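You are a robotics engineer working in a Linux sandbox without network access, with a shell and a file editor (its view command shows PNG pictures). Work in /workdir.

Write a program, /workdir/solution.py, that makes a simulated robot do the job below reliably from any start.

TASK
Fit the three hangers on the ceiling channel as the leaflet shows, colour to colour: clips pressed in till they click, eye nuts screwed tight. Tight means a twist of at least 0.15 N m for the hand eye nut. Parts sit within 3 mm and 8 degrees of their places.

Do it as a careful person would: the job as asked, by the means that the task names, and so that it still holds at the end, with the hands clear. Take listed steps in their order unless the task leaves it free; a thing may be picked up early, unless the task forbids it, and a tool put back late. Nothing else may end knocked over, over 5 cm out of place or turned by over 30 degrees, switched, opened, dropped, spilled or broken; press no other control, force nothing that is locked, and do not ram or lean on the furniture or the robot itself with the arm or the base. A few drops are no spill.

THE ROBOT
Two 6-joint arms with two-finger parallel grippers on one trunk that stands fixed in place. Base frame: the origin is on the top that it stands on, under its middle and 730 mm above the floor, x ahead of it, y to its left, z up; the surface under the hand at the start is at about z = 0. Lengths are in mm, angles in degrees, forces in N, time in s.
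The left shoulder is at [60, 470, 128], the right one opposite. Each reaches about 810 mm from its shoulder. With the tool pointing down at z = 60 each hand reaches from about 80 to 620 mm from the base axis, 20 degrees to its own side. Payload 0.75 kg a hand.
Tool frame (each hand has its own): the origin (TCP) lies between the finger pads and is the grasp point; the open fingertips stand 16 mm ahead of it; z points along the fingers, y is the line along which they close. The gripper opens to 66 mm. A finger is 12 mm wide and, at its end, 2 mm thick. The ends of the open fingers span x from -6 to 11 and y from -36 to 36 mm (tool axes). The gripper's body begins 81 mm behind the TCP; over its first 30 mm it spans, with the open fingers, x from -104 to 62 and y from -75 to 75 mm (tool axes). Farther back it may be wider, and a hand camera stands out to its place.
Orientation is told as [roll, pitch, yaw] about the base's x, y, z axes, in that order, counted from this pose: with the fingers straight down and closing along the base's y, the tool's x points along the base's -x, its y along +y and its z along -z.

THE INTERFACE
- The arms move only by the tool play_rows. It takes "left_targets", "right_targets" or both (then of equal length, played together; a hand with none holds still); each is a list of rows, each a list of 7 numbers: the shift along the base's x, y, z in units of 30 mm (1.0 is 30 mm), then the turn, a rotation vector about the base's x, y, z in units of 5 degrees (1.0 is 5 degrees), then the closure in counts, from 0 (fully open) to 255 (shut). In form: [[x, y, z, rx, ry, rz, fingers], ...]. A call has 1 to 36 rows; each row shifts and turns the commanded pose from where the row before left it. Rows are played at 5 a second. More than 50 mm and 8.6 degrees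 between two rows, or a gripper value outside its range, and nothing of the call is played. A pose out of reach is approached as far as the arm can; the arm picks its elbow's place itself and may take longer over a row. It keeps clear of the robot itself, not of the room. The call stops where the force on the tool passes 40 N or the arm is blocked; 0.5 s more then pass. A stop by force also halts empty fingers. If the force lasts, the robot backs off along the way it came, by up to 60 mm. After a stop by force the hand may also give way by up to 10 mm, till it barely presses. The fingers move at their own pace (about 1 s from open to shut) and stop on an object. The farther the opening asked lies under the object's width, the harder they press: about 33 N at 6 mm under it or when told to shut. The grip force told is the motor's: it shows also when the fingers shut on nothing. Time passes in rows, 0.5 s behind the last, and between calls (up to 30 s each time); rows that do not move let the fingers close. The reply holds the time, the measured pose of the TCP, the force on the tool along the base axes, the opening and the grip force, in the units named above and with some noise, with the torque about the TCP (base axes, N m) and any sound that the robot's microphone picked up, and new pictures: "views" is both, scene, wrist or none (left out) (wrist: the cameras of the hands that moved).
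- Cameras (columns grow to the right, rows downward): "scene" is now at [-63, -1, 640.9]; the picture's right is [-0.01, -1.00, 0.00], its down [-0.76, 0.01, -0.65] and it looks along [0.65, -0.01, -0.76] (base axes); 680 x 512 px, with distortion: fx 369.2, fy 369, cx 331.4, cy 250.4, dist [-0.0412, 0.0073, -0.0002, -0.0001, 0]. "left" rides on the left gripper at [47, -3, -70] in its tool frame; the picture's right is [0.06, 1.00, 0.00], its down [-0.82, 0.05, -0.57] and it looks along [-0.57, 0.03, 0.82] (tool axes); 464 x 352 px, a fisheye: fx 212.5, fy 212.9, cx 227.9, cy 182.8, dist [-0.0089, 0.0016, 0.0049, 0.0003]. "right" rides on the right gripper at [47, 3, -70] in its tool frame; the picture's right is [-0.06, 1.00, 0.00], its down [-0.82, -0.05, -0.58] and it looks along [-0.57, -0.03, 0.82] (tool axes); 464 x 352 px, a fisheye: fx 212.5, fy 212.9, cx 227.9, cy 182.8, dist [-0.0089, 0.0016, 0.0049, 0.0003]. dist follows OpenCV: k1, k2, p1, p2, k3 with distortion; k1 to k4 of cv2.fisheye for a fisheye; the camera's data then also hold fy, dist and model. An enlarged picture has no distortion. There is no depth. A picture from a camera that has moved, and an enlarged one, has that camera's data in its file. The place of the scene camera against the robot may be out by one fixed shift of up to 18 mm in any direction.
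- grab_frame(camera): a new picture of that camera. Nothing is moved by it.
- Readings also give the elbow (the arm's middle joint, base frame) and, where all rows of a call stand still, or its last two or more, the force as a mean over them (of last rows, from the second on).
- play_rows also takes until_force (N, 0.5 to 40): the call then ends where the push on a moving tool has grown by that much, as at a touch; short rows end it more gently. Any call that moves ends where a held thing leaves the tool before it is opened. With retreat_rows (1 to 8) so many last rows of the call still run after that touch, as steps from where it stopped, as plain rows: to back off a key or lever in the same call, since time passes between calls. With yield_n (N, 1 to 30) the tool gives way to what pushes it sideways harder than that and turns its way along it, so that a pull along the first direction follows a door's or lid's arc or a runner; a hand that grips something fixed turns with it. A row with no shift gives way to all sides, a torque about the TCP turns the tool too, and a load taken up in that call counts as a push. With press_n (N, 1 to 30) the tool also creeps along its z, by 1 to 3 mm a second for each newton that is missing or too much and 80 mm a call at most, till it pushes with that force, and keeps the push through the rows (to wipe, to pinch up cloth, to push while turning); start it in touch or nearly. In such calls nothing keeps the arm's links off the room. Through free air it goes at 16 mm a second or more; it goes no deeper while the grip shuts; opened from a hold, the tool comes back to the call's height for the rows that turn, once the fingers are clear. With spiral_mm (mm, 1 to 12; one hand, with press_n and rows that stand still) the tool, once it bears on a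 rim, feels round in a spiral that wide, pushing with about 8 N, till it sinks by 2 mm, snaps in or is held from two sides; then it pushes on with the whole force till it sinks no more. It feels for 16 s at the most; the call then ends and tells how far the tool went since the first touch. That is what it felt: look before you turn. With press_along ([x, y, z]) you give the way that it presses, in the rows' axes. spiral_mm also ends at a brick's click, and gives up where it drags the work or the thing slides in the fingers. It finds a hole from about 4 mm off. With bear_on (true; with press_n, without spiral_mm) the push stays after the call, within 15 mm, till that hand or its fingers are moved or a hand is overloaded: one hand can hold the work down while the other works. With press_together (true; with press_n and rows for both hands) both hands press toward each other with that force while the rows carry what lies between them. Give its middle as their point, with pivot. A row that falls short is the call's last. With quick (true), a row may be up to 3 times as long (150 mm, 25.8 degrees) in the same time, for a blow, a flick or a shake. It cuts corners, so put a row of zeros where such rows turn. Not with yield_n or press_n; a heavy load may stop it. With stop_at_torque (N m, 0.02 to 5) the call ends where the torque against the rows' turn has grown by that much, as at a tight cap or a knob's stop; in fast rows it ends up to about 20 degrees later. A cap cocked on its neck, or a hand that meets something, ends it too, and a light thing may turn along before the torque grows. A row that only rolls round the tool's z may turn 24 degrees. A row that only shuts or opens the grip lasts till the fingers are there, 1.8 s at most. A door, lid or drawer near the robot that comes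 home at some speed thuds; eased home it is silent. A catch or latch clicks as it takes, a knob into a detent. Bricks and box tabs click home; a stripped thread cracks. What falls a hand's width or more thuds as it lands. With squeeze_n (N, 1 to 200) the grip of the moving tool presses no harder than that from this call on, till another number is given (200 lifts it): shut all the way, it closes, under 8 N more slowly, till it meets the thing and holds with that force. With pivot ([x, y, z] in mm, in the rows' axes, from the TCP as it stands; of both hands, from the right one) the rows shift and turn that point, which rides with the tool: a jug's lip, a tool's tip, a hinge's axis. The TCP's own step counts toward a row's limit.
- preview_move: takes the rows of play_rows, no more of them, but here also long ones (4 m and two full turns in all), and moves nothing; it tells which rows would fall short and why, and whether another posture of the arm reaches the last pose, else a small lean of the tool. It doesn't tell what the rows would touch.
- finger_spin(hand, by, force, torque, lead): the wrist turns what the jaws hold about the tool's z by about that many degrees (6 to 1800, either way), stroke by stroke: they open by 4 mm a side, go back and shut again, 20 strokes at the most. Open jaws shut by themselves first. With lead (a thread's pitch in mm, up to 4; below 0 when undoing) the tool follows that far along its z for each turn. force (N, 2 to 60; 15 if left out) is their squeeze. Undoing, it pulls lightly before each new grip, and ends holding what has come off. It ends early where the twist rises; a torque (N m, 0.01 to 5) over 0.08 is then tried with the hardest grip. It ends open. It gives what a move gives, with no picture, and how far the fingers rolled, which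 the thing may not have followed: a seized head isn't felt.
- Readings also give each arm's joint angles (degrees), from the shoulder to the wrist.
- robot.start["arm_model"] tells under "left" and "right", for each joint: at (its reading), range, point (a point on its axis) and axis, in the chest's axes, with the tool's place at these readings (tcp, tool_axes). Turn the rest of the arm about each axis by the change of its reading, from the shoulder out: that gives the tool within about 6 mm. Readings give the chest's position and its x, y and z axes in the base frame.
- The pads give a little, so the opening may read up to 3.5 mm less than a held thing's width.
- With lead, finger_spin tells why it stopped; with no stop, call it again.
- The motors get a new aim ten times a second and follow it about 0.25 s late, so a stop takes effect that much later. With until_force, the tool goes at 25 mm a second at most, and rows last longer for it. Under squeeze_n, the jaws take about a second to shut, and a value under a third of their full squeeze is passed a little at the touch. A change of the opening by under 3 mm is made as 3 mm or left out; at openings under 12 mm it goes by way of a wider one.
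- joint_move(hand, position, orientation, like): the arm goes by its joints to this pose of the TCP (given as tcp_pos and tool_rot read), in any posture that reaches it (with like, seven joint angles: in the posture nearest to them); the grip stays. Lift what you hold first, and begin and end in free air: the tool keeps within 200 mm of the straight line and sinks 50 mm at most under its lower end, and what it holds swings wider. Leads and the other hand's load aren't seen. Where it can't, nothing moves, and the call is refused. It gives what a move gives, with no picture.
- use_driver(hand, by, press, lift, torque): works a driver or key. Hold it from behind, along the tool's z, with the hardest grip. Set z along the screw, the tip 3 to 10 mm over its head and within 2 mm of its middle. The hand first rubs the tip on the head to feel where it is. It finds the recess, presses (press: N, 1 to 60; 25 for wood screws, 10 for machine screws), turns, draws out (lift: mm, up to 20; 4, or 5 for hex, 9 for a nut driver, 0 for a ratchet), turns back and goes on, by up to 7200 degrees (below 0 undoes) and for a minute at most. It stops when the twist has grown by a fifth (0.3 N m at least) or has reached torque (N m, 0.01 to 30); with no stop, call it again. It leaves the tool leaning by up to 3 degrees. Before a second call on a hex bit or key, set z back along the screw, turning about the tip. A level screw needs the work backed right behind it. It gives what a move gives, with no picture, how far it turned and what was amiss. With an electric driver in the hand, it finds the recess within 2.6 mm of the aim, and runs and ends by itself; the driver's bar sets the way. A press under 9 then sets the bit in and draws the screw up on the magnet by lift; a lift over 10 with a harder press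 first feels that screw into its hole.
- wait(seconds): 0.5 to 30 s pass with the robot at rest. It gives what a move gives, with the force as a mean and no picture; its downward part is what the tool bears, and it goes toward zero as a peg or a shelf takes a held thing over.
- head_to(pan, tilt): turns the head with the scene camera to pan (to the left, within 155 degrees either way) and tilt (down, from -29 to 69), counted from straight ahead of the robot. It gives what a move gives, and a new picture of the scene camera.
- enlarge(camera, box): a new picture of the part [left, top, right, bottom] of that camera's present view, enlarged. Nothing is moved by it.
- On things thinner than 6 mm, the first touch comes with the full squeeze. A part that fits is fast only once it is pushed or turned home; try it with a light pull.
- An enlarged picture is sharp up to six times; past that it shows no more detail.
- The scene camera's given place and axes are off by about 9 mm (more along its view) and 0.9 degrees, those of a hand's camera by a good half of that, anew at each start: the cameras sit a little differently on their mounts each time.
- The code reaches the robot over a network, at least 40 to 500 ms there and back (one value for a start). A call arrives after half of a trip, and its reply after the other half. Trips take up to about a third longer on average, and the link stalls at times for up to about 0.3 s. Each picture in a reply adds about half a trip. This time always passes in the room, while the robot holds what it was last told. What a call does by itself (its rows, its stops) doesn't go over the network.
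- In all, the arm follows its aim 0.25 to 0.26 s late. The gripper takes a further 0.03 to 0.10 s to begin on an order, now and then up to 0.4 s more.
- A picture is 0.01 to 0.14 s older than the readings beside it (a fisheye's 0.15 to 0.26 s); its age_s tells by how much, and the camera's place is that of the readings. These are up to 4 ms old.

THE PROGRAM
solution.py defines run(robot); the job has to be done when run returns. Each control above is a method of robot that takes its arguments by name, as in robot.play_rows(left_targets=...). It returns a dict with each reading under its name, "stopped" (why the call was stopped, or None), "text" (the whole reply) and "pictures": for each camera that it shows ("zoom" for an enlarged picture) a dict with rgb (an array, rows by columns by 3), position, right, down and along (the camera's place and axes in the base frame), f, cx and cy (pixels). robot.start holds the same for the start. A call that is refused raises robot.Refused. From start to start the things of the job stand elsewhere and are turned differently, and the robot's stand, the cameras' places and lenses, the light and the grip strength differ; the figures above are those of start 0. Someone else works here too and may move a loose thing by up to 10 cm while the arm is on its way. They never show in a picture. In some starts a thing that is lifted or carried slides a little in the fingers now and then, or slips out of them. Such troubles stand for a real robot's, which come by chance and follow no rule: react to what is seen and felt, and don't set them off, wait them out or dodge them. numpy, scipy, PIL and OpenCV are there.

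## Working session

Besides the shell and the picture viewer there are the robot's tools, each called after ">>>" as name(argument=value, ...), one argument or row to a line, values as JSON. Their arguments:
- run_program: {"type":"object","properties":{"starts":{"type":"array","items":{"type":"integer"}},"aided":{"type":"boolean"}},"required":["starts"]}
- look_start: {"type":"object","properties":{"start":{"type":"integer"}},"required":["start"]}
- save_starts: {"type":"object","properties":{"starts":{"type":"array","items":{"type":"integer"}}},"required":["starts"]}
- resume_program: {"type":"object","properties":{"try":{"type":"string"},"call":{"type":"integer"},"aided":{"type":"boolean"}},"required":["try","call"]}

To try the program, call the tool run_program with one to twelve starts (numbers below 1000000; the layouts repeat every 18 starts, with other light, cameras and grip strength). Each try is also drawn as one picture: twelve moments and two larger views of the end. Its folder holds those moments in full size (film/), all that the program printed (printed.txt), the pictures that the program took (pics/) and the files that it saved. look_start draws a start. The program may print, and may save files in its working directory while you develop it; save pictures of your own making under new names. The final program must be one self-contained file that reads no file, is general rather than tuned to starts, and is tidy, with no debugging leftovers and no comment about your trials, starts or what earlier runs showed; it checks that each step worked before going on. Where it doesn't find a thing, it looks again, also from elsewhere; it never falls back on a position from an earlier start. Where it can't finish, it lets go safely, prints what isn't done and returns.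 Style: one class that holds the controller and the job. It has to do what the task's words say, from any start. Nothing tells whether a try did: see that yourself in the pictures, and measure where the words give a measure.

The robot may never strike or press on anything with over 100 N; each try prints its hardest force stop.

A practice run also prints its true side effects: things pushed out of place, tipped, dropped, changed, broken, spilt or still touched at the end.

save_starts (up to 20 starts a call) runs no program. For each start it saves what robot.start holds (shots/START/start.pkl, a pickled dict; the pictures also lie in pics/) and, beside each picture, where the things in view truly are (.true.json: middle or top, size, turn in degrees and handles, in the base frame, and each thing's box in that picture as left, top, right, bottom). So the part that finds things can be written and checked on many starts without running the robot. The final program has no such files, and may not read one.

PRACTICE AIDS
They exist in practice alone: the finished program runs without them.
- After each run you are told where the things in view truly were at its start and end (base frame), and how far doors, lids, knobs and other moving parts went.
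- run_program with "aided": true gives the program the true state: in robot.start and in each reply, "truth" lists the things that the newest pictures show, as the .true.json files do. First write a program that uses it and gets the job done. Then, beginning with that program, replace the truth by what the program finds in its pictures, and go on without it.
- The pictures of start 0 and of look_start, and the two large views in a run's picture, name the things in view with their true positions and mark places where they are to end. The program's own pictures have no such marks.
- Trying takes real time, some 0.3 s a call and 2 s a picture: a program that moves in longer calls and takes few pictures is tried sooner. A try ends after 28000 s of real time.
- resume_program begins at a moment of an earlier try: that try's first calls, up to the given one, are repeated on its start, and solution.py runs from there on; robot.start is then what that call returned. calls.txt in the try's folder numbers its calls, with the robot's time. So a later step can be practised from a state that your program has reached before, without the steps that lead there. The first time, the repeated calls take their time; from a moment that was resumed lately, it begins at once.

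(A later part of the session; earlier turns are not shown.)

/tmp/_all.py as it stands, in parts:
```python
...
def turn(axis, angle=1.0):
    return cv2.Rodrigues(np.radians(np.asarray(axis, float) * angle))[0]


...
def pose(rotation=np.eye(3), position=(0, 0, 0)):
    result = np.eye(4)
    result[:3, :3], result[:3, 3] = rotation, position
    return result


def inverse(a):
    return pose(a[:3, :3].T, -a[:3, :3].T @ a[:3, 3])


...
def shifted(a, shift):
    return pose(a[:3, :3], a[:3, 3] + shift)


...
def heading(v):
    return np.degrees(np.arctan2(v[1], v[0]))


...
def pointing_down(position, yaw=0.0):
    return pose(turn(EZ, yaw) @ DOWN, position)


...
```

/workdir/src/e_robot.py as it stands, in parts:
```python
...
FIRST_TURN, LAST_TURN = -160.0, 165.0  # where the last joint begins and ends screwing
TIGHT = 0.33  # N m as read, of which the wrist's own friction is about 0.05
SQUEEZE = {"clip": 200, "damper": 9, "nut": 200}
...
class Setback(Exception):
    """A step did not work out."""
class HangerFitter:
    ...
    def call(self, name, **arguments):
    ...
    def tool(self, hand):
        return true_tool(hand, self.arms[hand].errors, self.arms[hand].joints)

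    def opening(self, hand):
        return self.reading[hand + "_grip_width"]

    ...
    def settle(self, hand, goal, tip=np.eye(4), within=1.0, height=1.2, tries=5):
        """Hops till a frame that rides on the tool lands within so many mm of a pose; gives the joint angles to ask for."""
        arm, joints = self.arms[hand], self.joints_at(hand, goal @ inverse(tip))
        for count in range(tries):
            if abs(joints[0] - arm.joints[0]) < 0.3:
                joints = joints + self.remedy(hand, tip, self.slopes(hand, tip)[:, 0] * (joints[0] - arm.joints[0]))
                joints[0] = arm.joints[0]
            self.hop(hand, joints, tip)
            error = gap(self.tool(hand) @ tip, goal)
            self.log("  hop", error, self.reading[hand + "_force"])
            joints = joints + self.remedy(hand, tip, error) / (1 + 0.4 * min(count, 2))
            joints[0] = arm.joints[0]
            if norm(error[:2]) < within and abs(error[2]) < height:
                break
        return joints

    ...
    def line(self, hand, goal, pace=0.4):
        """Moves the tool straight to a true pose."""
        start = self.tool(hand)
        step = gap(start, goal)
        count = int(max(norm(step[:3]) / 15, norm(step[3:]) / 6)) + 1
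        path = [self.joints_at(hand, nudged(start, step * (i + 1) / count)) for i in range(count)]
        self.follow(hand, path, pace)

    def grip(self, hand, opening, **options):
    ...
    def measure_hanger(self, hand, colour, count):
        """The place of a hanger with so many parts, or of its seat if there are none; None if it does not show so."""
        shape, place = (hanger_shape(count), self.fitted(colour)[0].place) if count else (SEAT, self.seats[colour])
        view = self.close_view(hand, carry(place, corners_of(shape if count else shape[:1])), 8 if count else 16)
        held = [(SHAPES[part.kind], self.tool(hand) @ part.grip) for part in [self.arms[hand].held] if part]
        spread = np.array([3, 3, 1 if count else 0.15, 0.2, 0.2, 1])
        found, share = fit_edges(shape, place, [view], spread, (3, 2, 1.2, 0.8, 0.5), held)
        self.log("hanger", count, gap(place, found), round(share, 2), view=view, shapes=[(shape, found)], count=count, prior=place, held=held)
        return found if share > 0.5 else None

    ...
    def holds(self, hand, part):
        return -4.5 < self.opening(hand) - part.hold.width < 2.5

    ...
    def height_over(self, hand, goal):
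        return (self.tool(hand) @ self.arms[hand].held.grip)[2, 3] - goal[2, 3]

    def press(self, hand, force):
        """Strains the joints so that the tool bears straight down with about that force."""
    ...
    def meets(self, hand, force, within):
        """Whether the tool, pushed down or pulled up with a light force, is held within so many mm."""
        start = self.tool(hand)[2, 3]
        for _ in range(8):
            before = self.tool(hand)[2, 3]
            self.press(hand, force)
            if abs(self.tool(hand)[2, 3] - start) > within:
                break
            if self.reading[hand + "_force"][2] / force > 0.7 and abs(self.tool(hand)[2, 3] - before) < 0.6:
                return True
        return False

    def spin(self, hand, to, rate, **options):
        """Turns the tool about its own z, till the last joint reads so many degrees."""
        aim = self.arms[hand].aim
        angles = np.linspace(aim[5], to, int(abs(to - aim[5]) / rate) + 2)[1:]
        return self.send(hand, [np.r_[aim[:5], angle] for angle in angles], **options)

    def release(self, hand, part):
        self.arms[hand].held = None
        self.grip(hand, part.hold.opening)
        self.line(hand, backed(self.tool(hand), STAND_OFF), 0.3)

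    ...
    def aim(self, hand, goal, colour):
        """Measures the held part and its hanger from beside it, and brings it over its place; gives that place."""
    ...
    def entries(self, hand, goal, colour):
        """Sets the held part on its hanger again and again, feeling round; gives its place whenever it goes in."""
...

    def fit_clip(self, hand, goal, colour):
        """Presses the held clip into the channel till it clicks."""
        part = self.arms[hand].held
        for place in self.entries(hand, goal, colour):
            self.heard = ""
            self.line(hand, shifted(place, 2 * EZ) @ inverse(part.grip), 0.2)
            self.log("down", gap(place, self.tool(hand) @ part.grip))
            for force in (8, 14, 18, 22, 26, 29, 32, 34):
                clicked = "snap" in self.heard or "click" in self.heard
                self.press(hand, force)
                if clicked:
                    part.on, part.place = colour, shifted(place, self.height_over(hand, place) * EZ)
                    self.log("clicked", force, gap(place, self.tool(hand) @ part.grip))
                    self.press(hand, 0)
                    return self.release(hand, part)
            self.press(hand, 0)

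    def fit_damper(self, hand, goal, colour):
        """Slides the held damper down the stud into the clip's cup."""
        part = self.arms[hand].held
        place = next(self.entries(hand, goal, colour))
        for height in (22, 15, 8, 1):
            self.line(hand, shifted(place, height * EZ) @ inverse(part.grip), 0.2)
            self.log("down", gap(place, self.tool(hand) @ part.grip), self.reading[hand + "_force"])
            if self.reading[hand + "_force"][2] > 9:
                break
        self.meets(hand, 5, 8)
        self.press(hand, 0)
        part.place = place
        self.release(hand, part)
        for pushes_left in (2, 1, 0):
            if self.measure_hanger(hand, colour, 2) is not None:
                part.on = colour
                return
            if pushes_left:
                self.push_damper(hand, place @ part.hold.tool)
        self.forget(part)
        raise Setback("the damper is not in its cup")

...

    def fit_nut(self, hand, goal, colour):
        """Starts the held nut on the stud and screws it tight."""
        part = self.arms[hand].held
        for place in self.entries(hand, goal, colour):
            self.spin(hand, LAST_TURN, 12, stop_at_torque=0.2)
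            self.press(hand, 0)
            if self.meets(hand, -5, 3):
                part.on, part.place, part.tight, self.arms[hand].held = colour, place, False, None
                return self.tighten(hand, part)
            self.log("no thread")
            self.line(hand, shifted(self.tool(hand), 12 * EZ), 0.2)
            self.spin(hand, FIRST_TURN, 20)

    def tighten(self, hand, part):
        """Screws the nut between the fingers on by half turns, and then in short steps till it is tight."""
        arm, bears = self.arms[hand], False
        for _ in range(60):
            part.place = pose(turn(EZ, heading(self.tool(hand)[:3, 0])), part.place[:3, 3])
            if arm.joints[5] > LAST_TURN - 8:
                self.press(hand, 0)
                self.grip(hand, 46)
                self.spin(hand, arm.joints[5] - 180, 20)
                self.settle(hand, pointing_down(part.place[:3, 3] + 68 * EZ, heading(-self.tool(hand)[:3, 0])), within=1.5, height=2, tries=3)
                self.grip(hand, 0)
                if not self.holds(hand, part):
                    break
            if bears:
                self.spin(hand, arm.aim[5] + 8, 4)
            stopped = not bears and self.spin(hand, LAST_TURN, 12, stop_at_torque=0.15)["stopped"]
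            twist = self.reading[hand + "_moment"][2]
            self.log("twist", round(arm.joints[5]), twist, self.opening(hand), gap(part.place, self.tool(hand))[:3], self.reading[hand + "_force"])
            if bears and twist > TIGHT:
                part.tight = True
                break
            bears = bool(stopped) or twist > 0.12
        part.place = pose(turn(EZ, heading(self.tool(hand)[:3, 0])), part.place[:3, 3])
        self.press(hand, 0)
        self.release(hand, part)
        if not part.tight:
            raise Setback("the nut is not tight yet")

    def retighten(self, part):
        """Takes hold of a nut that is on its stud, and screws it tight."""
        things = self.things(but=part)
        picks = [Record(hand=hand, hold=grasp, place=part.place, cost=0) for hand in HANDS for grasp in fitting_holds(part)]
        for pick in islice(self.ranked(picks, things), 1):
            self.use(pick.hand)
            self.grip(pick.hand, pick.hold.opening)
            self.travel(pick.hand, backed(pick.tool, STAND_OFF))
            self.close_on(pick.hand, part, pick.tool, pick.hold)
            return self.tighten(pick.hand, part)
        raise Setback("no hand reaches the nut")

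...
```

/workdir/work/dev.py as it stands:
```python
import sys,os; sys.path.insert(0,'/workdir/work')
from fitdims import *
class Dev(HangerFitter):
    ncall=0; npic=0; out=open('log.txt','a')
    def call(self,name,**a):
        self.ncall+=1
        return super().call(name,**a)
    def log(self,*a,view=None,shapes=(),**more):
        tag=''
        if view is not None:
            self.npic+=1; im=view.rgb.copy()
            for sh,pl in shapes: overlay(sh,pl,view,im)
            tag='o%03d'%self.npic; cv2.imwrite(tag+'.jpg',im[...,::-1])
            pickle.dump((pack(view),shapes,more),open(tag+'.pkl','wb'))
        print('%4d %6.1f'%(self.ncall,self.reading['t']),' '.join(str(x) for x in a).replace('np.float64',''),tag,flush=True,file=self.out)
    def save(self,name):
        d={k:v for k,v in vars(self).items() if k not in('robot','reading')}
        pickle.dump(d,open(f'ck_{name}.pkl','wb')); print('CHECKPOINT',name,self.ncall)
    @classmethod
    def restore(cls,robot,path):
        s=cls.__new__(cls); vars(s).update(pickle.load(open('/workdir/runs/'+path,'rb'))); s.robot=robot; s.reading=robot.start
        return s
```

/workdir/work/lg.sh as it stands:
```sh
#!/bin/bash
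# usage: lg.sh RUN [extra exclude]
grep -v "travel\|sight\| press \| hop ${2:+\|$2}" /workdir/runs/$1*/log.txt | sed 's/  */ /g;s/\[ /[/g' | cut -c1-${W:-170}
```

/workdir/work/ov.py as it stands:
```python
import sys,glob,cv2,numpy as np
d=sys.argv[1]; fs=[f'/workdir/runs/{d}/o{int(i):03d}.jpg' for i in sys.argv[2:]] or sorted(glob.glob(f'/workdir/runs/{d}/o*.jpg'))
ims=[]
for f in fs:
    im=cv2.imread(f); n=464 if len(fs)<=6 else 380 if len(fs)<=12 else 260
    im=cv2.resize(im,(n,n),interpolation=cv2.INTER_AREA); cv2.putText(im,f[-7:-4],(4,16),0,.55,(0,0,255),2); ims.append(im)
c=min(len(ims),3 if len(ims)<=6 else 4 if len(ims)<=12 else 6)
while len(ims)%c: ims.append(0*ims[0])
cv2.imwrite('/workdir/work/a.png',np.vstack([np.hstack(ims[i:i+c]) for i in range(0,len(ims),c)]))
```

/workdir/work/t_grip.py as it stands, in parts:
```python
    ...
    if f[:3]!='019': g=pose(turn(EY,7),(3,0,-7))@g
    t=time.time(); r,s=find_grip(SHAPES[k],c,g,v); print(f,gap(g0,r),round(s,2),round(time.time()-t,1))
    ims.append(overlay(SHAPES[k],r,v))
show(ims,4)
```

View /workdir/runs/028_start1/film.png

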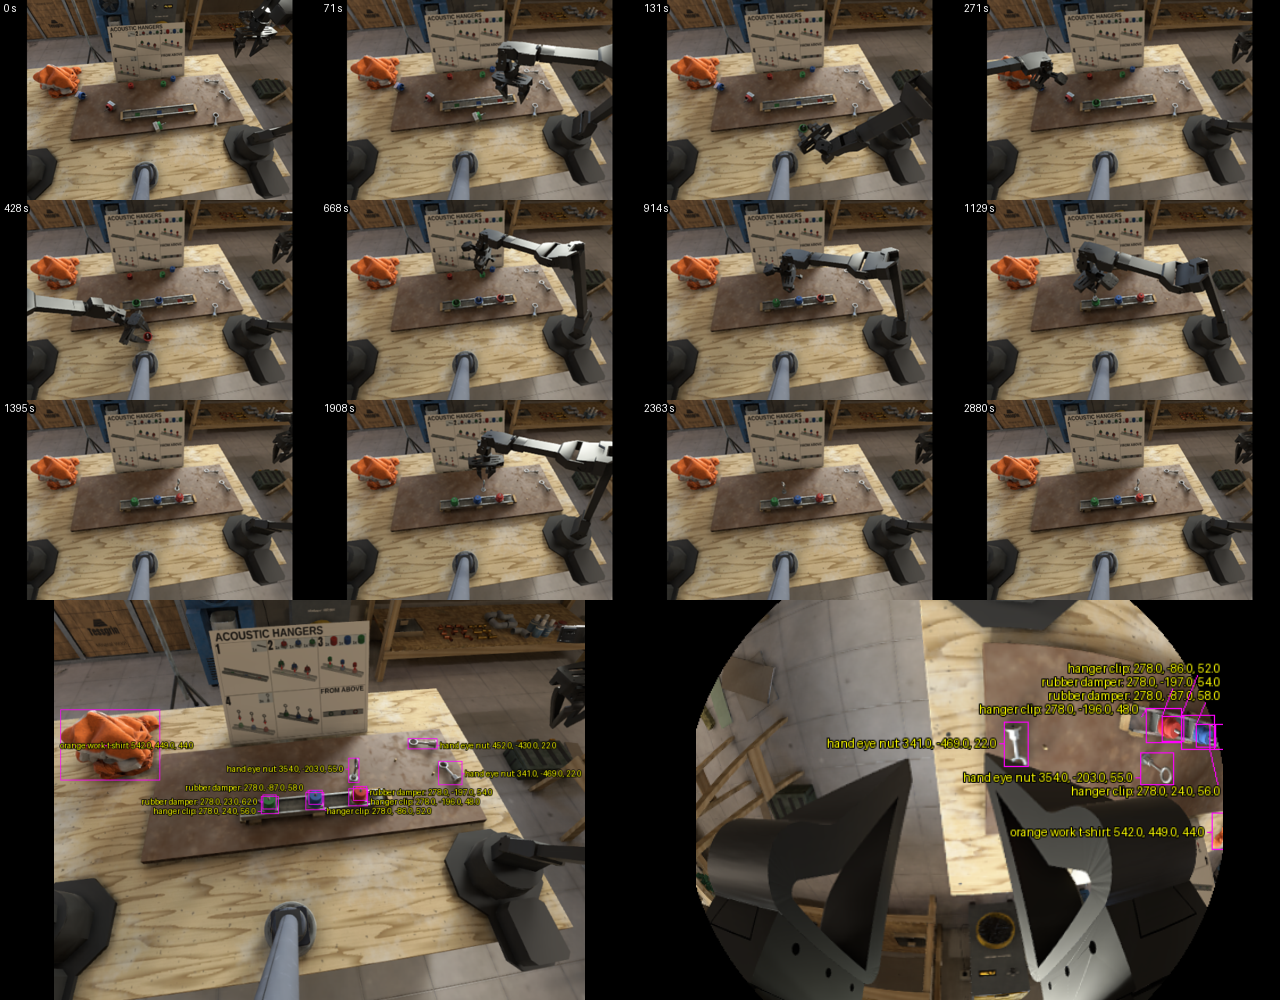

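```bash
cd /workdir; awk '$1>=478 && $1<=495' runs/028_start1/log.txt | sed 's/  */ /g' | cut -c1-160; echo; work/lg.sh 028_start2 "plan\|inspect" | awk '/DONE damper red/{f=1} f' | cut -c1-130
```

```text
 478 1097.2 hop [ 0.31 -1.78 -1.06 -0.42 -0.04 -0.1 ] [-0.8, 1.2, -0.1] 
 479 1100.3 hop [-0.64 -0.17 -0.43 -0.06 0.17 0.29] [-1.7, -1.9, 0.2] 
 480 1103.3 attempt [0. 0. 0.] [-0.37 -0.47 -9.85 -0.35 0.18 -0.29] [-0.7, -0.6, 1.6] 
 481 1104.7 press 5 [290.96 34.4 137.47] [0.8, 2.5, 1.0] 
 481 1104.7 height -5.3 
 483 1112.7 press 0 [291.97 34.49 136.77] [-0.7, -0.2, 0.4] 
 484 1114.1 press -5 [291.87 34.49 136.77] [0.2, -0.9, -3.4] 
 485 1115.5 press -5 [291.77 34.49 137.07] [2.0, 3.5, -1.7] 
 486 1116.9 press -5 [292.17 34.28 137.36] [0.5, 1.5, -2.5] 
 487 1118.3 press -5 [292.46 34.67 138.76] [1.4, 3.0, -2.3] 
 488 1119.6 press -5 [292.56 34.87 138.97] [1.4, 0.8, -3.4] 
 489 1121.1 press -5 [292.25 34.26 140.36] [-0.8, -2.2, -5.4] 
 489 1121.1 no thread 
 494 1133.9 attempt [0. 0. 0.] [ -3.08 -1.09 -15.18 -0.91 0.46 0.12] [1.5, 1.9, 10.9] 
 495 1135.3 press 5 [293.93 34.21 148.3 ] [-0.2, 2.4, 2.7] 

 376 748.3 DONE damper red 
 384 755.1 scan nut None [232. -388.] 94 0.59; nut None [488. -346.] 94 0.54; nut None [397. -383.] 96 0.46; 
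 398 797.1 closed 4.6 29.3 [0.39 0.04 -0.15 -0.6 -0.1 0.69] 
 403 808.1 grip nut [-0.41 0.75 0.25 -0.28 -2.17 0.51] 0.77 o033
 408 815.5 set down [0.99 -1.89 0.14 -0.4 -0.4 -0.12] 
 422 841.9 closed 5.0 29.0 [-0.07 0.01 0.31 0.02 -0.13 0.09] 
 426 851.9 grip nut [0.34 0.14 -0.49 -0.33 -9.89 -0.17] 0.68 o035
 426 851.9 SETBACK nut green the nut sits askew in the fingers 
 434 866.4 set down [-4.39 -4.63 3.12 -1.59 0.98 0.13] 
 445 883.1 scan nut None [369. -50.] 0 0.63; nut None [488. -346.] 94 0.53; nut None [397. -384.] 95 0.46; 
 458 918.9 closed 5.0 28.7 [-0.71 -0.27 -1.73 0.05 0.46 -0.01] 
 463 932.0 grip nut [0.32 0.96 -1.07 -0.46 0.59 0.02] 0.57 o037
 464 932.0 hanger 2 [-0.42 -0.53 0.37 0.2 -0.24 -0.41] 0.63 o038
 467 941.7 attempt [0. 0. 0.] [-0.18 0.48 -8.48 0.04 -0.01 0.35] [-0.1, 1.0, 0.3] 
 469 944.0 height -4.9 
 481 969.4 twist 164 0.03 5.3 [-0.29 0.72 67.95] [-0.4, 0.0, -1.2] 
 488 984.5 twist 164 0.08 5.3 [-1.23 2.38 68.95] [0.0, 2.5, -0.1] 
 495 999.4 twist 164 0.06 5.3 [0.22 0.89 69.01] [0.6, 2.8, -0.1] 
 502 1014.0 twist 165 0.06 5.3 [0.02 0.69 67.03] [1.5, 1.2, -0.5] 
 509 1028.9 twist 164 0.07 5.3 [-0.8 1.64 68.73] [0.7, 0.8, -0.2] 
 516 1043.7 twist 164 0.1 5.0 [-0.09 0.34 67.99] [0.7, 1.1, -0.1] 
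 523 1056.5 STOPPED stopped in row 6 (right hand): the torque grew by the amount asked; the commanded pose is now the measured one
 523 1056.5 twist 35 -0.3 5.0 [0.44 0.32 68.48] [-0.3, 0.8, 1.1] 
 524 1057.8 twist 41 0.24 5.0 [0.53 0.14 68.59] [-0.5, -0.7, 1.5] 
 525 1059.1 twist 49 0.32 5.3 [0.52 -0.07 68.69] [0.2, -0.6, 0.2] 
 526 1060.5 twist 57 0.32 5.3 [0.5 -0.15 68.93] [0.5, 0.0, -0.1] 
 527 1061.8 twist 66 0.12 4.8 [0.68 0.26 69.14] [0.0, -0.8, 2.3] 
 528 1063.2 STOPPED stopped in row 3 (right hand): the torque grew by the amount asked; the commanded pose is now the measured one
 528 1063.2 twist 80 -0.06 4.8 [0.35 0.18 69.54] [-0.3, 1.1, 2.7] 
 529 1064.5 twist 87 0.52 5.0 [0.04 -0.53 69.73] [0.7, 0.9, 0.3] 
 532 1069.3 DONE nut blue 
 554 1117.9 closed 4.6 29.1 [0.02 0.54 0.17 -0.12 0.41 -0.13] 
 558 1122.2 grip nut [-0.8 0.12 2.71 0.14 0.06 0.27] 0.71 o041
 563 1130.2 set down [-1.69 -0.54 -1.82 -0.31 0.35 0.1 ] 
 582 1169.7 closed 4.8 28.8 [-2.88 4.66 -0.75 -0.85 -0.44 0.9 ] 
 586 1179.3 grip nut [-0.19 0.53 -0.46 -0.14 -1.55 0.33] 0.70 o043
 591 1187.3 set down [-2.91 0.72 -0.79 0.14 0.56 -0.03] 
 605 1212.6 closed 5.0 29.2 [0.81 1.03 0.29 0.12 -0.18 -0.2 ] 
 609 1219.0 grip nut [0.51 -1.36 -0.02 1.83 0.19 0.09] 0.63 o045
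 610 1219.0 hanger 2 [0.25 -1.16 1.3 0.11 -0.01 -0.48] 0.7 o046
 614 1231.3 attempt [0. 0. 0.] [0.28 0.32 -7.92 0.19 0.14 -0.14] [0.1, 0.0, 1.4] 
 615 1232.5 height -5.2 
 627 1257.8 twist 164 0.04 5.3 [0.73 1.21 67.45] [0.9, 2.2, 0.7] 
 634 1272.5 twist 164 0.09 5.3 [-1.79 2.23 67.63] [0.8, 1.0, -0.8] 
 641 1287.3 twist 164 0.05 5.0 [-0.36 0.41 67.83] [0.2, 1.2, 0.6] 
 648 1302.0 twist 164 0.04 5.3 [-0.69 1.67 67.99] [0.2, 2.2, 0.3] 
 655 1317.4 twist 164 0.06 5.3 [-1.71 2.43 68.02] [0.5, 1.4, -0.4] 
 662 1332.2 twist 164 0.06 5.0 [-0.2 1.43 68.46] [0.5, 1.3, 0.0] 
 669 1345.3 STOPPED stopped in row 6 (right hand): the torque grew by the amount asked; the commanded pose is now the measured one
 669 1345.3 twist 40 -0.05 5.0 [-0.29 0.22 68.04] [0.3, 1.3, 0.4] 
 670 1346.7 twist 48 0.11 5.0 [-0.8 0.45 68.04] [-1.3, -0.4, -0.8] 
 671 1348.1 STOPPED stopped in row 3 (right hand): the torque grew by the amount asked; the commanded pose is now the measured one
 671 1348.1 twist 69 -0.01 5.0 [-0.96 0.73 68.1 ] [0.4, 1.3, 0.3] 
 672 1349.5 twist 76 0.41 5.5 [-1.26 0.3 68.28] [-0.4, -1.0, 0.3] 
 675 1354.0 DONE nut red 
 689 1380.3 closed 4.3 28.3 [0.03 0.89 -0.54 -0.18 0.02 0.12] 
 693 1389.2 grip nut [-0.28 1.15 0.3 -0.57 1.85 0.87] 0.77 o048
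 697 1396.0 set down [-0.92 -1.51 0. 0.15 0.64 -0.41] 
 712 1424.9 closed 5.3 29.1 [-1.12 0.09 1.36 0.31 0.24 -0.02] 
 717 1438.5 grip nut [0.06 1.25 0.08 -0.95 0.14 0.11] 0.58 o050
 718 1438.5 hanger 2 [0.18 -1.77 0.55 0.22 0.15 0.07] 0.65 o051
 721 1448.2 attempt [0. 0. 0.] [-0.77 -0.16 -7.72 -0.02 0.12 -0.1 ] [-0.7, 0.3, 0.4] 
 722 1449.3 height -5.5 
 733 1475.6 twist 164 0.03 5.3 [-0.72 0.9 68.62] [1.7, 2.5, -0.5] 
 740 1490.5 twist 164 0.02 5.3 [-0.74 2.03 68.62] [-0.7, 1.1, 0.0] 
 747 1505.5 twist 164 0.06 5.0 [-0.33 0.44 68.54] [0.1, 1.4, -0.7] 
 754 1520.3 twist 164 0.08 5.3 [-0.95 1.25 68.22] [-0.2, 2.0, 0.7] 
 761 1535.0 twist 164 0.02 5.0 [-1.05 0.76 67.71] [-0.2, -1.0, 0.3] 
 769 1552.5 twist 164 0.06 5.0 [-0.52 0.89 68.92] [0.1, -0.3, 0.5] 
 776 1565.6 STOPPED stopped in row 7 (right hand): the torque grew by the amount asked; the commanded pose is now the measured one
 776 1565.6 twist 52 -0.27 5.3 [-1.61 0.47 67.86] [-1.9, -2.0, 0.5] 
 777 1567.0 twist 58 0.35 5.3 [-1.32 0.77 67.89] [-1.5, -2.4, 0.3] 
 780 1571.7 DONE nut green 
```

```bash
cd /workdir; for r in 026_start1 025_start2; do grep -h "spin" runs/$r/log.txt | tail -16 | sed 's/  */ /g' | cut -c1-150; echo; done; awk '$1>=572 && $1<=583' runs/028_start2/log.txt | sed 's/  */ /g' | cut -c1-160; python3 work/ov.py 028_start2 35 37 38 43 45 46 50 51
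```

```text
 319 699.6 spin 5 1366 0.3 [-1.91 -1.58 0.94] [0.9, 0.7, 2.5] [-0.01, 0.09, 0.04] 5.0 33.3 None 
 320 701.0 spin 5 1376 0.7 [-1.91 -1.64 0.83] [1.7, 0.3, 2.2] [0.02, 0.03, 0.04] 5.0 33.3 None 
 321 702.4 spin 5 1386 0.7 [-2.14 -1.65 0.82] [0.3, 0.7, 1.5] [-0.04, 0.06, 0.03] 5.0 33.1 None 
 322 703.8 spin 5 1396 0.6 [-2.03 -1.51 0.81] [1.0, 0.8, 2.4] [-0.03, 0.06, 0.04] 5.0 33.2 None 
 328 714.7 spin 6 1405 0.7 [-0.74 -1.86 1.01] [-0.4, -1.3, 0.7] [-0.01, 0.02, 0.05] 5.3 32.9 None 
 329 716.0 spin 6 1415 0.6 [-1.07 -2.05 1.11] [-1.5, -0.9, 2.5] [0.05, 0.08, 0.07] 5.3 32.9 None 
 330 717.4 spin 6 1425 0.6 [-1.28 -2.1 1.11] [-1.1, -1.1, 0.1] [0.06, 0.02, 0.09] 5.3 33.1 None 
 331 719.0 spin 6 1435 0.7 [-1.46 -2.21 1.11] [-0.7, -1.2, -0.2] [0.04, 0.08, 0.15] 5.3 33.1 None 
 332 720.4 spin 6 1445 0.9 [-1.41 -2.24 1.2 ] [-1.0, -1.3, 0.6] [0.1, 0.03, 0.27] 5.3 33.1 None 
 333 721.9 spin 6 1455 1.0 [-1.79 -2.19 1.19] [-0.5, -1.3, -1.0] [0.12, 0.07, 0.33] 5.3 32.7 None 
 334 723.3 spin 6 1465 1.2 [-1.67 -2.16 1.28] [1.0, -0.5, 0.7] [0.09, 0.06, 0.37] 5.3 33.1 None 
 335 724.8 spin 6 1475 1.3 [-1.45 -2.07 1.17] [1.4, -0.8, 2.2] [0.09, 0.1, 0.33] 5.3 32.9 None 
 336 726.2 spin 6 1485 0.8 [-0.94 -1.99 1.05] [0.7, 0.1, 2.6] [0.03, 0.07, 0.23] 5.3 33.0 None 
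 337 727.5 spin 6 1495 1.1 [-0.45 -2.06 0.73] [0.9, 0.2, 2.7] [0.05, -0.01, 0.26] 5.6 32.4 None 
 338 728.9 spin 6 1505 1.2 [-0.49 -2.32 0.81] [0.4, -0.4, 2.2] [0.12, 0.01, 0.38] 5.6 32.5 None 
 339 730.3 spin 6 1514 1.6 [-0.79 -3.06 0.78] [0.1, -1.8, 0.9] [0.17, 0.03, 0.62] 7.3 33.4 None 

 232 481.2 spin -120 -120.5 [ -3.26 -6.77 -11.06] [0.5, -1.0, 0.9] [0.05, 0.0, 0.02] 5.0 None 
 234 483.8 spin -80 -80.4 [ -5.8 -10.19 -14.91] [-2.3, -2.6, 5.1] [-0.03, 0.16, 0.03] 5.3 None 
 236 486.3 spin -40 -41.0 [ -9.9 -7.12 -14.17] [-2.6, 0.4, 8.1] [-0.03, 0.29, 0.09] 5.3 None 
 238 488.8 spin 0 -0.7 [-15.52 -0.58 -14.15] [-2.3, 4.3, 1.5] [0.31, 0.2, 0.06] 5.3 None 
 240 491.3 spin 40 39.4 [ -8.23 -4.17 -14.84] [1.5, 1.2, 1.6] [0.17, -0.03, 0.08] 5.0 None 
 242 493.8 spin 80 79.2 [ -7.13 -8.32 -18.42] [-1.0, -1.0, 1.1] [0.04, -0.02, 0.01] 5.0 None 
 244 496.3 spin 120 119.5 [ -8.22 -11.02 -23.17] [0.2, -0.5, 0.4] [0.04, -0.01, 0.04] 5.0 None 
 246 498.8 spin 160 159.5 [ -9.86 -13.27 -27.03] [-1.3, -0.2, 0.6] [0.04, 0.06, -0.02] 5.0 None 

 576 1156.3 hop [-1.2 1.96 -0.74 -0.02 -0.07 0.54] [-1.9, -1.1, 5.4] 
 577 1159.1 hop [-0.55 0.97 -0.8 0.13 0.01 -0.48] [-3.4, -2.5, 10.4] 
 578 1161.8 hop [-1.15 0.54 -0.88 -0.53 0.35 -0.38] [-2.6, -3.7, 11.6] 
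 579 1164.5 hop [-1.75 0.79 -0.93 -0.62 -0.02 -0.26] [-3.2, -1.6, 12.5] 
 580 1167.3 hop [-1.19 2.12 -0.82 -0.54 -0.29 0.06] [-4.3, -2.3, 13.8] 
 582 1169.7 closed 4.8 28.8 [-2.88 4.66 -0.75 -0.85 -0.44 0.9 ] 
 583 1171.8 travel right 1 12.0 [18 18] [ 0.33 18.52 119.61 75.21 78.23 -137.08] 
```

View /workdir/work/a.png

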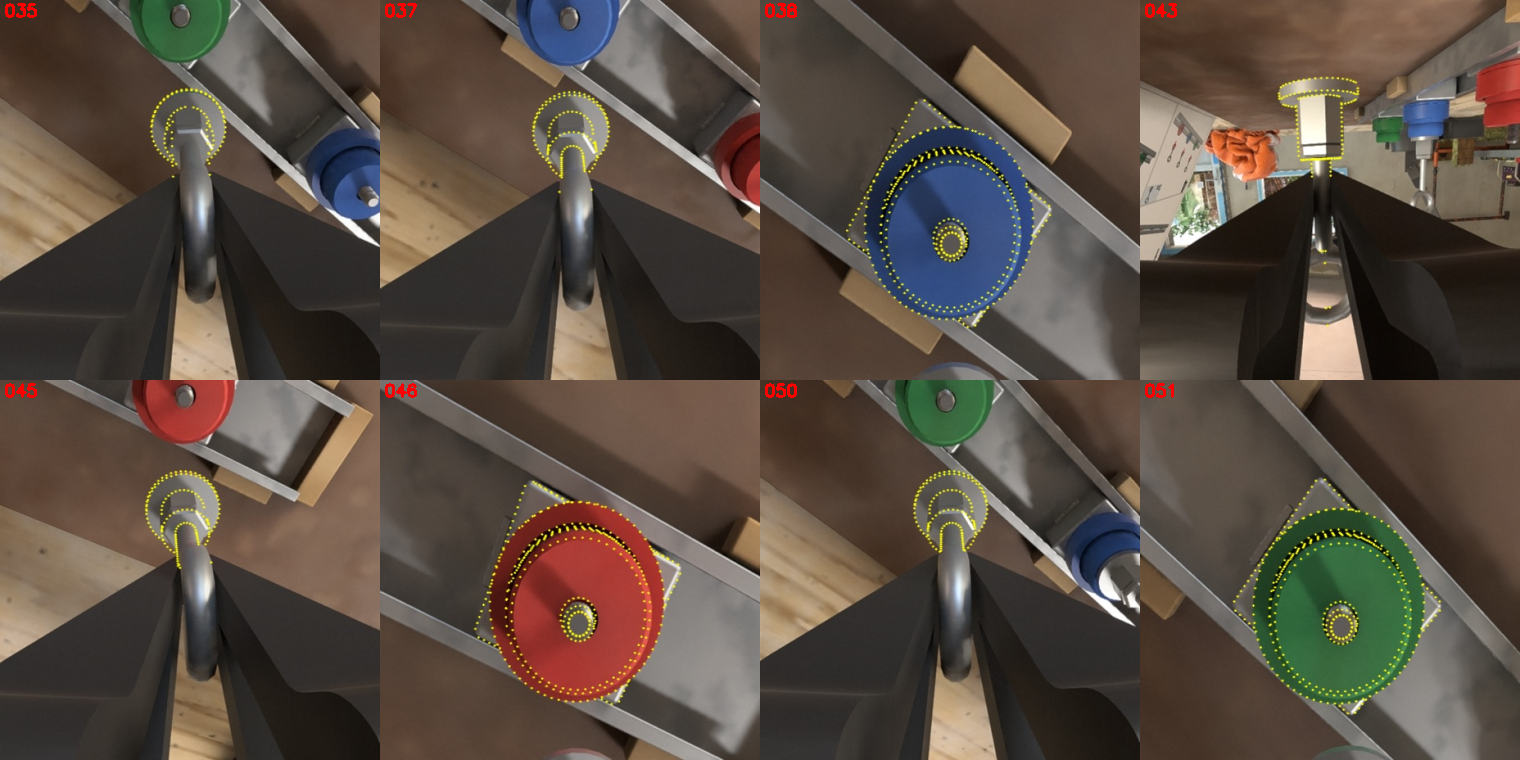

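```bash
cd /workdir; awk '$1>=560 && $1<=577' runs/028_start2/log.txt | sed 's/  */ /g' | cut -c1-170;  awk '$1>=405 && $1<=427' runs/028_start2/log.txt | sed 's/  */ /g' | cut -c1-170
```

```text
 560 1126.8 press 5 [ 343.46 -361.98 33.06] [0.6, 1.1, 2.2] 
 561 1127.9 press 5 [ 343.46 -362.09 32.96] [1.0, 0.1, 2.4] 
 562 1129.1 press 5 [ 343.54 -362.22 32.48] [3.2, 0.3, 5.4] 
 563 1130.2 press 0 [ 343.04 -362.28 32.36] [2.6, 0.5, 1.7] 
 563 1130.2 set down [-1.69 -0.54 -1.82 -0.31 0.35 0.1 ] 
 565 1133.6 plan nut red stage 1 right 5.5 5.3 [ 28. -8. 147. -24. 17. -144.] [ 0. 24. 120. 77. 76. -143.] [ 402. -291. 15.] 
 567 1136.0 travel right 1 10.2 [18 18] [ 29.41 -19.56 147.57 -14.42 27.98 -152.6 ] 
 570 1146.1 sight right [ 0.13 -0.36 0.1 0.09 0.03 0.04] [ 0.12 -0.34 0.07 0.08 0.03 0.04] 
 571 1146.1 inspect nut [-0.82 -0.86 -0.62] tilt 97.2 fit 0.66 edges 0.81 o042
 571 1146.1 plan nut red stage 1 right 9.0 4.3 [ 28. -8. 148. -27. 17. -139.] [ 0. 24. 120. 77. 76. -143.] [ 402. -291. 15.] 
 576 1156.3 hop [-1.2 1.96 -0.74 -0.02 -0.07 0.54] [-1.9, -1.1, 5.4] 
 577 1159.1 hop [-0.55 0.97 -0.8 0.13 0.01 -0.48] [-3.4, -2.5, 10.4] 
 405 812.2 press 5 [ 143.48 -222.44 41.95] [-0.4, 0.8, 1.9] 
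 406 813.3 press 5 [ 143.7 -222.65 41.53] [-0.9, -0.4, 2.8] 
 407 814.4 press 5 [ 143.72 -222.75 41.53] [0.0, -0.9, 3.8] 
 408 815.5 press 0 [ 143.72 -222.85 41.53] [-1.1, 0.3, 1.6] 
 408 815.5 set down [ 0.99 -1.89 0.14 -0.4 -0.4 -0.12] 
 410 819.2 plan nut green stage 0 right 1.2 4.2 [ 71. -6. 129. 2. 60. -19.] [ 64. 39. 50. 2. 94. -160.] [290. -6. 66.] 
 412 821.3 travel right 2 2.0 [18. 15.8] [ 71.32 -9.95 123.77 1.76 69.47 -18.7 ] 
 414 829.1 sight right [-0.41 0.17 0.03 -0.1 0.08 0.03] [-0.35 0.09 0.02 -0.08 0.07 0.03] 
 415 829.1 inspect nut [0.21 0.15 0.6 ] tilt 0.4 fit 0.61 edges 0.68 o034
 415 829.1 plan nut green stage 0 right 2.5 3.3 [ 70. -6. 129. 3. 60. -14.] [ 64. 39. 50. 2. 94. -160.] [290. -6. 66.] 
 420 839.4 hop [ 0.89 -0.33 -0.04 -0.1 -0.49 -0.19] [0.2, 0.5, 1.0] 
 422 841.9 closed 5.0 29.0 [-0.07 0.01 0.31 0.02 -0.13 0.09] 
 423 844.0 travel right 1 0.7 [18. 18.] [ 65.53 31.1 56.82 2.01 94.89 -158.8 ] 
 425 851.9 sight right [-0.73 -0.22 -0.14 0.06 -0.08 0.03] [-0.61 -0.2 -0.12 0.05 -0.08 0.03] 
 426 851.9 grip nut [ 0.34 0.14 -0.49 -0.33 -9.89 -0.17] 0.68 o035
 426 851.9 SETBACK nut green the nut sits askew in the fingers 
 427 855.8 travel right 1 5.3 [18 18] [ 56.34 30.25 67.21 -2.02 76.58 -152.97] 
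```

```bash
cd /workdir; grep -h " press " runs/02[78]*/log.txt | awk '{ $1="";$2=""; print }' | sed 's/.*\] *//' | sort | uniq -c | sort -rn | head; python3 - <<'E'
p='src/e_robot.py'; s=open(p).read()
a=s.index('    def fit_nut('); b=s.index('    def retighten(')
s=s[:a]+'''    def fit_nut(self, hand, goal, colour):
        """Sets the held nut on the stud and screws it tight. It is not pulled at, which would lift the channel."""
        part = self.arms[hand].held
        part.place = next(self.entries(hand, goal, colour))
        part.on, part.tight, self.arms[hand].held = colour, False, None
        self.tighten(hand, part)

    def tighten(self, hand, part):
        """Screws the nut between the fingers on by half turns, and then in short steps till it is tight."""
        arm, bears, width = self.arms[hand], False, self.opening(hand)
        for _ in range(40):
            if arm.joints[5] > LAST_TURN - 8:
                self.press(hand, 0)
                self.grip(hand, 46)
                self.spin(hand, arm.joints[5] - 180, 20)
                over = pointing_down(part.place[:3, 3] + 68 * EZ, heading(-self.tool(hand)[:3, 0]))
                self.settle(hand, over, within=1.5, height=2, tries=3)
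                self.grip(hand, 0)
                if not self.holds(hand, part):
                    break
                self.press(hand, 3)
            if bears:
                self.spin(hand, arm.aim[5] + 6, 3)
            stopped = not bears and self.spin(hand, LAST_TURN, 12, stop_at_torque=0.15)["stopped"]
            twist, prised = self.reading[hand + "_moment"][2], self.opening(hand) > width + 1.3
            part.place = pose(turn(EZ, heading(self.tool(hand)[:3, 0])), part.place[:3, 3])
            self.log("twist", round(arm.joints[5]), twist, self.opening(hand), gap(part.place, self.tool(hand))[:3], self.reading[hand + "_force"])
            if bears and twist > (TIGHT if prised else VERY_TIGHT):
                part.tight = True
                self.log("tight", hand=hand)
                self.spin(hand, arm.aim[5] - 3, 3)
                break
            bears = bears or bool(stopped) or twist > 0.14
        self.press(hand, 0)
        self.release(hand, part)
        if not part.tight:
            raise Setback("the nut is not tight yet")

'''+s[b:]
s=s.replace('TIGHT = 0.33  # N m as read, of which the wrist\'s own friction is about 0.05','TIGHT, VERY_TIGHT = 0.28, 0.5  # N m as read, of which the wrist\'s own friction is about 0.05')
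a=s.index('    def fit_clip('); b=s.index('    def fit_damper(')
s=s[:a]+'''    def fit_clip(self, hand, goal, colour):
        """Presses the held clip into the channel till it clicks, and then a little harder."""
        part, self.heard = self.arms[hand].held, ""
        for place in self.entries(hand, goal, colour):
            self.line(hand, shifted(place, 2 * EZ) @ inverse(part.grip), 0.2)
            self.log("down", gap(place, self.tool(hand) @ part.grip))
            for force in (8, 14, 18, 22, 25, 28, 31, 33):
                self.press(hand, force)
                if "snap" in self.heard or "click" in self.heard:
                    part.on, part.place = colour, shifted(place, self.height_over(hand, place) * EZ)
                    self.log("clicked", force, gap(place, self.tool(hand) @ part.grip))
                    self.press(hand, min(force + 3, 33))
                    self.press(hand, 0)
                    return self.release(hand, part)
            self.press(hand, 0)

'''+s[b:]
s=s.replace('''            error = gap(self.tool(hand) @ tip, goal)
            self.log("  hop", error, self.reading[hand + "_force"])
''','''            error, bearing = gap(self.tool(hand) @ tip, goal), self.reading[hand + "_force"][2]
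            self.log("  hop", error, self.reading[hand + "_force"])
            if bearing > 4.5 and error[2] < 0.3:
                goal, error[2] = shifted(goal, (0.3 - error[2]) * EZ), 0.15 * bearing
''')
s=s.replace("return found if share > 0.5 else None","return found if share > 0.45 else None")
s=s.replace('''        """Whether the tool, pushed down or pulled up with a light force, is held within so many mm."""''','''        """Whether the tool, pushed down with a light force, is held within so many mm."""''')
open(p,'w').write(s)

p='work/dev.py'; s=open(p).read()
s=s.replace('''        return super().call(name,**a)
''','''        t=time.time()
        try: return super().call(name,**a)
        finally: w=self.wall.setdefault(name,[0,0]); w[0]+=1; w[1]+=time.time()-t
    wall={}; t0=time.time()
    def run(self):
        super().run(); self.log('WALL %.0f cpu %.0f'%(time.time()-self.t0,time.process_time()),{k:(n,round(t)) for k,(n,t) in self.wall.items()})
''')
s=s.replace("        tag=''\n","        tag='@%.0f'%(time.time()-self.t0) if a[0] in('DONE','scan') else ''\n")
open(p,'w').write(s)
E
cat > solution.py <<'E'
import sys; sys.path.insert(0,'/workdir/work')
from dev import *
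class X(Dev):
    def log(self,*a,**k):
        super().log(*a,**k)
        if a[0]=='tight':
            h=k['hand']; arm=self.arms[h]; a0=arm.aim[5]; out=[]
            for d in list(range(-6,-91,-6))+list(range(-84,1,6)):
                r=self.spin(h,a0+d,3); out.append('%d:%.2f'%(d,r[h+'_moment'][2]))
            super().log('undo',*out)
def run(robot):
    X(robot).run()
E
```

```text
    328 
      9 snap
```

>>> run_program(
  starts=[3,4,5,6],
)

```text
start 3: the program ran to its end; ended at 2342 s after 1015 calls; force stops 0; side effects: none; picture: runs/029_start3/film.png
truly, at the start (base frame, mm): rubber damper middle [419.0, -141.0, 28.0], turned 61.0 degrees; rubber damper middle [382.0, -235.0, 28.0], turned 75.0 degrees; rubber damper middle [436.0, -63.0, 28.0], turned -15.0 degrees; hanger clip middle [199.0, -44.0, 36.0], turned 32.0 degrees; hand eye nut middle [223.0, -103.0, 22.0], turned -20.0 degrees; hanger clip middle [427.0, 236.0, 36.0], turned -172.0 degrees; hand eye nut middle [390.0, -320.0, 22.0], turned 79.0 degrees; hanger clip middle [447.0, 151.0, 36.0], turned -135.0 degrees; hand eye nut middle [342.0, -366.0, 22.0], turned 112.0 degrees; orange work t-shirt middle [542.0, 449.0, 44.0], its own corners (two of the hem, then the upper outer ends) [[550.0, 355.0, 4.0], [523.0, 459.0, 2.0], [671.0, 368.0, 12.0], [483.0, 380.0, 1.0]], the middle of its top edge [574.0, 559.0, 4.0], 12% lying open; ceiling channel middle [278.0, -93.0, 24.0], turned -90.0 degrees; hanger kit board middle [348.0, -93.0, 14.0], turned -90.0 degrees
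truly, at the end (base frame, mm): rubber damper middle [278.0, 16.0, 52.0], turned 138.0 degrees; rubber damper middle [278.0, -95.0, 52.0], turned 93.0 degrees; rubber damper middle [277.0, -204.0, 52.0], turned 5.0 degrees; hanger clip middle [278.0, 16.0, 46.0], turned 90.0 degrees; hand eye nut middle [278.0, -204.0, 105.0], turned -34.0 degrees; hanger clip middle [278.0, -94.0, 46.0], turned 90.0 degrees; hand eye nut middle [278.0, 16.0, 105.0], turned -8.0 degrees; hanger clip middle [278.0, -204.0, 46.0], turned -90.0 degrees; hand eye nut middle [278.0, -94.0, 105.0], turned 168.0 degrees; orange work t-shirt middle [542.0, 449.0, 44.0], its own corners (two of the hem, then the upper outer ends) [[550.0, 355.0, 4.0], [523.0, 459.0, 2.0], [671.0, 368.0, 12.0], [483.0, 380.0, 1.0]], the middle of its top edge [574.0, 559.0, 4.0], 12% lying open
red clip: the clip is no longer where it was seen; looking again
green nut: the nut sits askew in the fingers; looking again
blue nut: the nut sits askew in the fingers; looking again
green nut: the fingers did not close on the nut as they should; looking again
blue nut: the fingers did not close on the nut as they should; looking again
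green nut: the nut sits askew in the fingers; looking again
blue nut: the nut sits askew in the fingers; looking again
blue nut: the nut sits askew in the fingers; looking again
all three hangers are fitted and their nuts are tight

start 4: the program ran to its end; ended at 1936 s after 1032 calls; force stops 1, the hardest at 44 N; side effects: none; picture: runs/029_start4/film.png
truly, at the start (base frame, mm): rubber damper middle [478.0, -9.0, 28.0], turned -70.0 degrees; rubber damper middle [354.0, -169.0, 28.0], turned -40.0 degrees; rubber damper middle [409.0, 48.0, 28.0], turned 105.0 degrees; hanger clip middle [162.0, 211.0, 21.0], turned 134.0 degrees; hand eye nut middle [179.0, -276.0, 16.0], turned -93.0 degrees; hanger clip middle [368.0, 310.0, 36.0], turned 115.0 degrees; hand eye nut middle [322.0, -403.0, 22.0], turned -166.0 degrees; hanger clip middle [486.0, 205.0, 36.0], turned -87.0 degrees; hand eye nut middle [469.0, -318.0, 22.0], turned 61.0 degrees; orange work t-shirt middle [542.0, 449.0, 44.0], its own corners (two of the hem, then the upper outer ends) [[550.0, 355.0, 4.0], [523.0, 459.0, 2.0], [671.0, 368.0, 12.0], [483.0, 380.0, 1.0]], the middle of its top edge [574.0, 559.0, 4.0], 12% lying open; ceiling channel middle [278.0, -93.0, 24.0], turned -90.0 degrees; hanger kit board middle [348.0, -93.0, 14.0], turned -90.0 degrees
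truly, at the end (base frame, mm): rubber damper middle [278.0, 16.0, 52.0], turned 6.0 degrees; rubber damper middle [277.0, -94.0, 52.0], turned -22.0 degrees; rubber damper middle [277.0, -204.0, 52.0], turned 104.0 degrees; hanger clip middle [278.0, 17.0, 46.0], turned -90.0 degrees; hand eye nut middle [278.0, -93.0, 105.0], turned 158.0 degrees; hanger clip middle [278.0, -93.0, 46.0], turned -90.0 degrees; hand eye nut middle [278.0, 17.0, 105.0], turned -175.0 degrees; hanger clip middle [278.0, -203.0, 46.0], turned 90.0 degrees; hand eye nut middle [278.0, -203.0, 105.0], turned 173.0 degrees; orange work t-shirt middle [542.0, 449.0, 44.0], its own corners (two of the hem, then the upper outer ends) [[550.0, 355.0, 4.0], [523.0, 459.0, 2.0], [671.0, 368.0, 12.0], [483.0, 380.0, 1.0]], the middle of its top edge [574.0, 559.0, 4.0], 12% lying open
green nut: stopped in row 10 (right hand): the force on the tool passed its limit at 44 N (the readings are from after the stop); the commanded pose is now the measured one; looking again
red nut: the nut sits askew in the fingers; looking again
red nut: the nut sits askew in the fingers; looking again
red nut: the nut sits askew in the fingers; looking again
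red nut: the nut sits askew in the fingers; looking again
all three hangers are fitted and their nuts are tight

start 5: the program ran to its end; ended at 1628 s after 865 calls; force stops 0; side effects: none; picture: runs/029_start5/film.png
truly, at the start (base frame, mm): rubber damper middle [431.0, -197.0, 28.0], turned 150.0 degrees; rubber damper middle [468.0, -141.0, 28.0], turned -35.0 degrees; rubber damper middle [365.0, -52.0, 28.0], turned -4.0 degrees; hanger clip middle [183.0, 153.0, 36.0], turned -113.0 degrees; hand eye nut middle [191.0, -363.0, 22.0], turned 4.0 degrees; hanger clip middle [365.0, 303.0, 36.0], turned -154.0 degrees; hand eye nut middle [325.0, -363.0, 22.0], turned 116.0 degrees; hanger clip middle [328.0, 197.0, 36.0], turned 155.0 degrees; hand eye nut middle [455.0, -347.0, 22.0], turned 138.0 degrees; orange work t-shirt middle [542.0, 449.0, 44.0], its own corners (two of the hem, then the upper outer ends) [[550.0, 355.0, 4.0], [523.0, 459.0, 2.0], [671.0, 368.0, 12.0], [483.0, 380.0, 1.0]], the middle of its top edge [574.0, 559.0, 4.0], 12% lying open; ceiling channel middle [278.0, -93.0, 24.0], turned -90.0 degrees; hanger kit board middle [348.0, -93.0, 14.0], turned -90.0 degrees
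truly, at the end (base frame, mm): rubber damper middle [278.0, 15.0, 52.0], turned -132.0 degrees; rubber damper middle [277.0, -95.0, 52.0], turned -9.0 degrees; rubber damper middle [277.0, -204.0, 52.0], turned -4.0 degrees; hanger clip middle [278.0, 16.0, 46.0], turned 90.0 degrees; hand eye nut middle [278.0, -204.0, 105.0], turned -21.0 degrees; hanger clip middle [278.0, -94.0, 46.0], turned -90.0 degrees; hand eye nut middle [278.0, 16.0, 105.0], turned 16.0 degrees; hanger clip middle [278.0, -204.0, 46.0], turned -90.0 degrees; hand eye nut middle [278.0, -94.0, 105.0], turned -27.0 degrees; orange work t-shirt middle [542.0, 449.0, 44.0], its own corners (two of the hem, then the upper outer ends) [[550.0, 355.0, 4.0], [523.0, 459.0, 2.0], [671.0, 368.0, 12.0], [483.0, 380.0, 1.0]], the middle of its top edge [574.0, 559.0, 4.0], 12% lying open
blue nut: the nut sits askew in the fingers; looking again
all three hangers are fitted and their nuts are tight

start 6: the program ran to its end; ended at 1773 s after 982 calls; force stops 0; side effects: none; picture: runs/029_start6/film.png
truly, at the start (base frame, mm): rubber damper middle [452.0, 66.0, 28.0], turned 53.0 degrees; rubber damper middle [487.0, -234.0, 28.0], turned 147.0 degrees; rubber damper middle [398.0, -134.0, 28.0], turned 130.0 degrees; hanger clip middle [231.0, 142.0, 36.0], turned 70.0 degrees; hand eye nut middle [183.0, -150.0, 17.0], turned -93.0 degrees; hanger clip middle [379.0, 263.0, 36.0], turned -147.0 degrees; hand eye nut middle [345.0, -388.0, 22.0], turned 149.0 degrees; hanger clip middle [306.0, 140.0, 36.0], turned 23.0 degrees; hand eye nut middle [449.0, -368.0, 22.0], turned 44.0 degrees; ceiling channel middle [278.0, -93.0, 24.0], turned -90.0 degrees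; hanger kit board middle [348.0, -93.0, 14.0], turned -90.0 degrees; hanger leaflet middle [620.0, -93.0, 133.0], turned -90.0 degrees
truly, at the end (base frame, mm): rubber damper middle [277.0, 17.0, 52.0], turned 41.0 degrees; rubber damper middle [277.0, -94.0, 52.0], turned -167.0 degrees; rubber damper middle [277.0, -204.0, 52.0], turned 133.0 degrees; hanger clip middle [278.0, 17.0, 46.0], turned 90.0 degrees; hand eye nut middle [278.0, 17.0, 105.0], turned -72.0 degrees; hanger clip middle [278.0, -93.0, 46.0], turned 89.0 degrees; hand eye nut middle [278.0, -93.0, 105.0], turned 166.0 degrees; hanger clip middle [278.0, -203.0, 46.0], turned -90.0 degrees; hand eye nut middle [278.0, -203.0, 105.0], turned 159.0 degrees; orange work t-shirt middle [542.0, 449.0, 44.0], its own corners (two of the hem, then the upper outer ends) [[550.0, 355.0, 4.0], [523.0, 459.0, 2.0], [671.0, 368.0, 12.0], [483.0, 380.0, 1.0]], the middle of its top edge [574.0, 559.0, 4.0], 12% lying open
green nut: the nut has slipped out of the fingers; looking again
blue nut: the nut has slipped out of the fingers; looking again
red nut: the nut has slipped out of the fingers; looking again
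red nut: the nut has slipped out of the fingers; looking again
all three hangers are fitted and their nuts are tight
```

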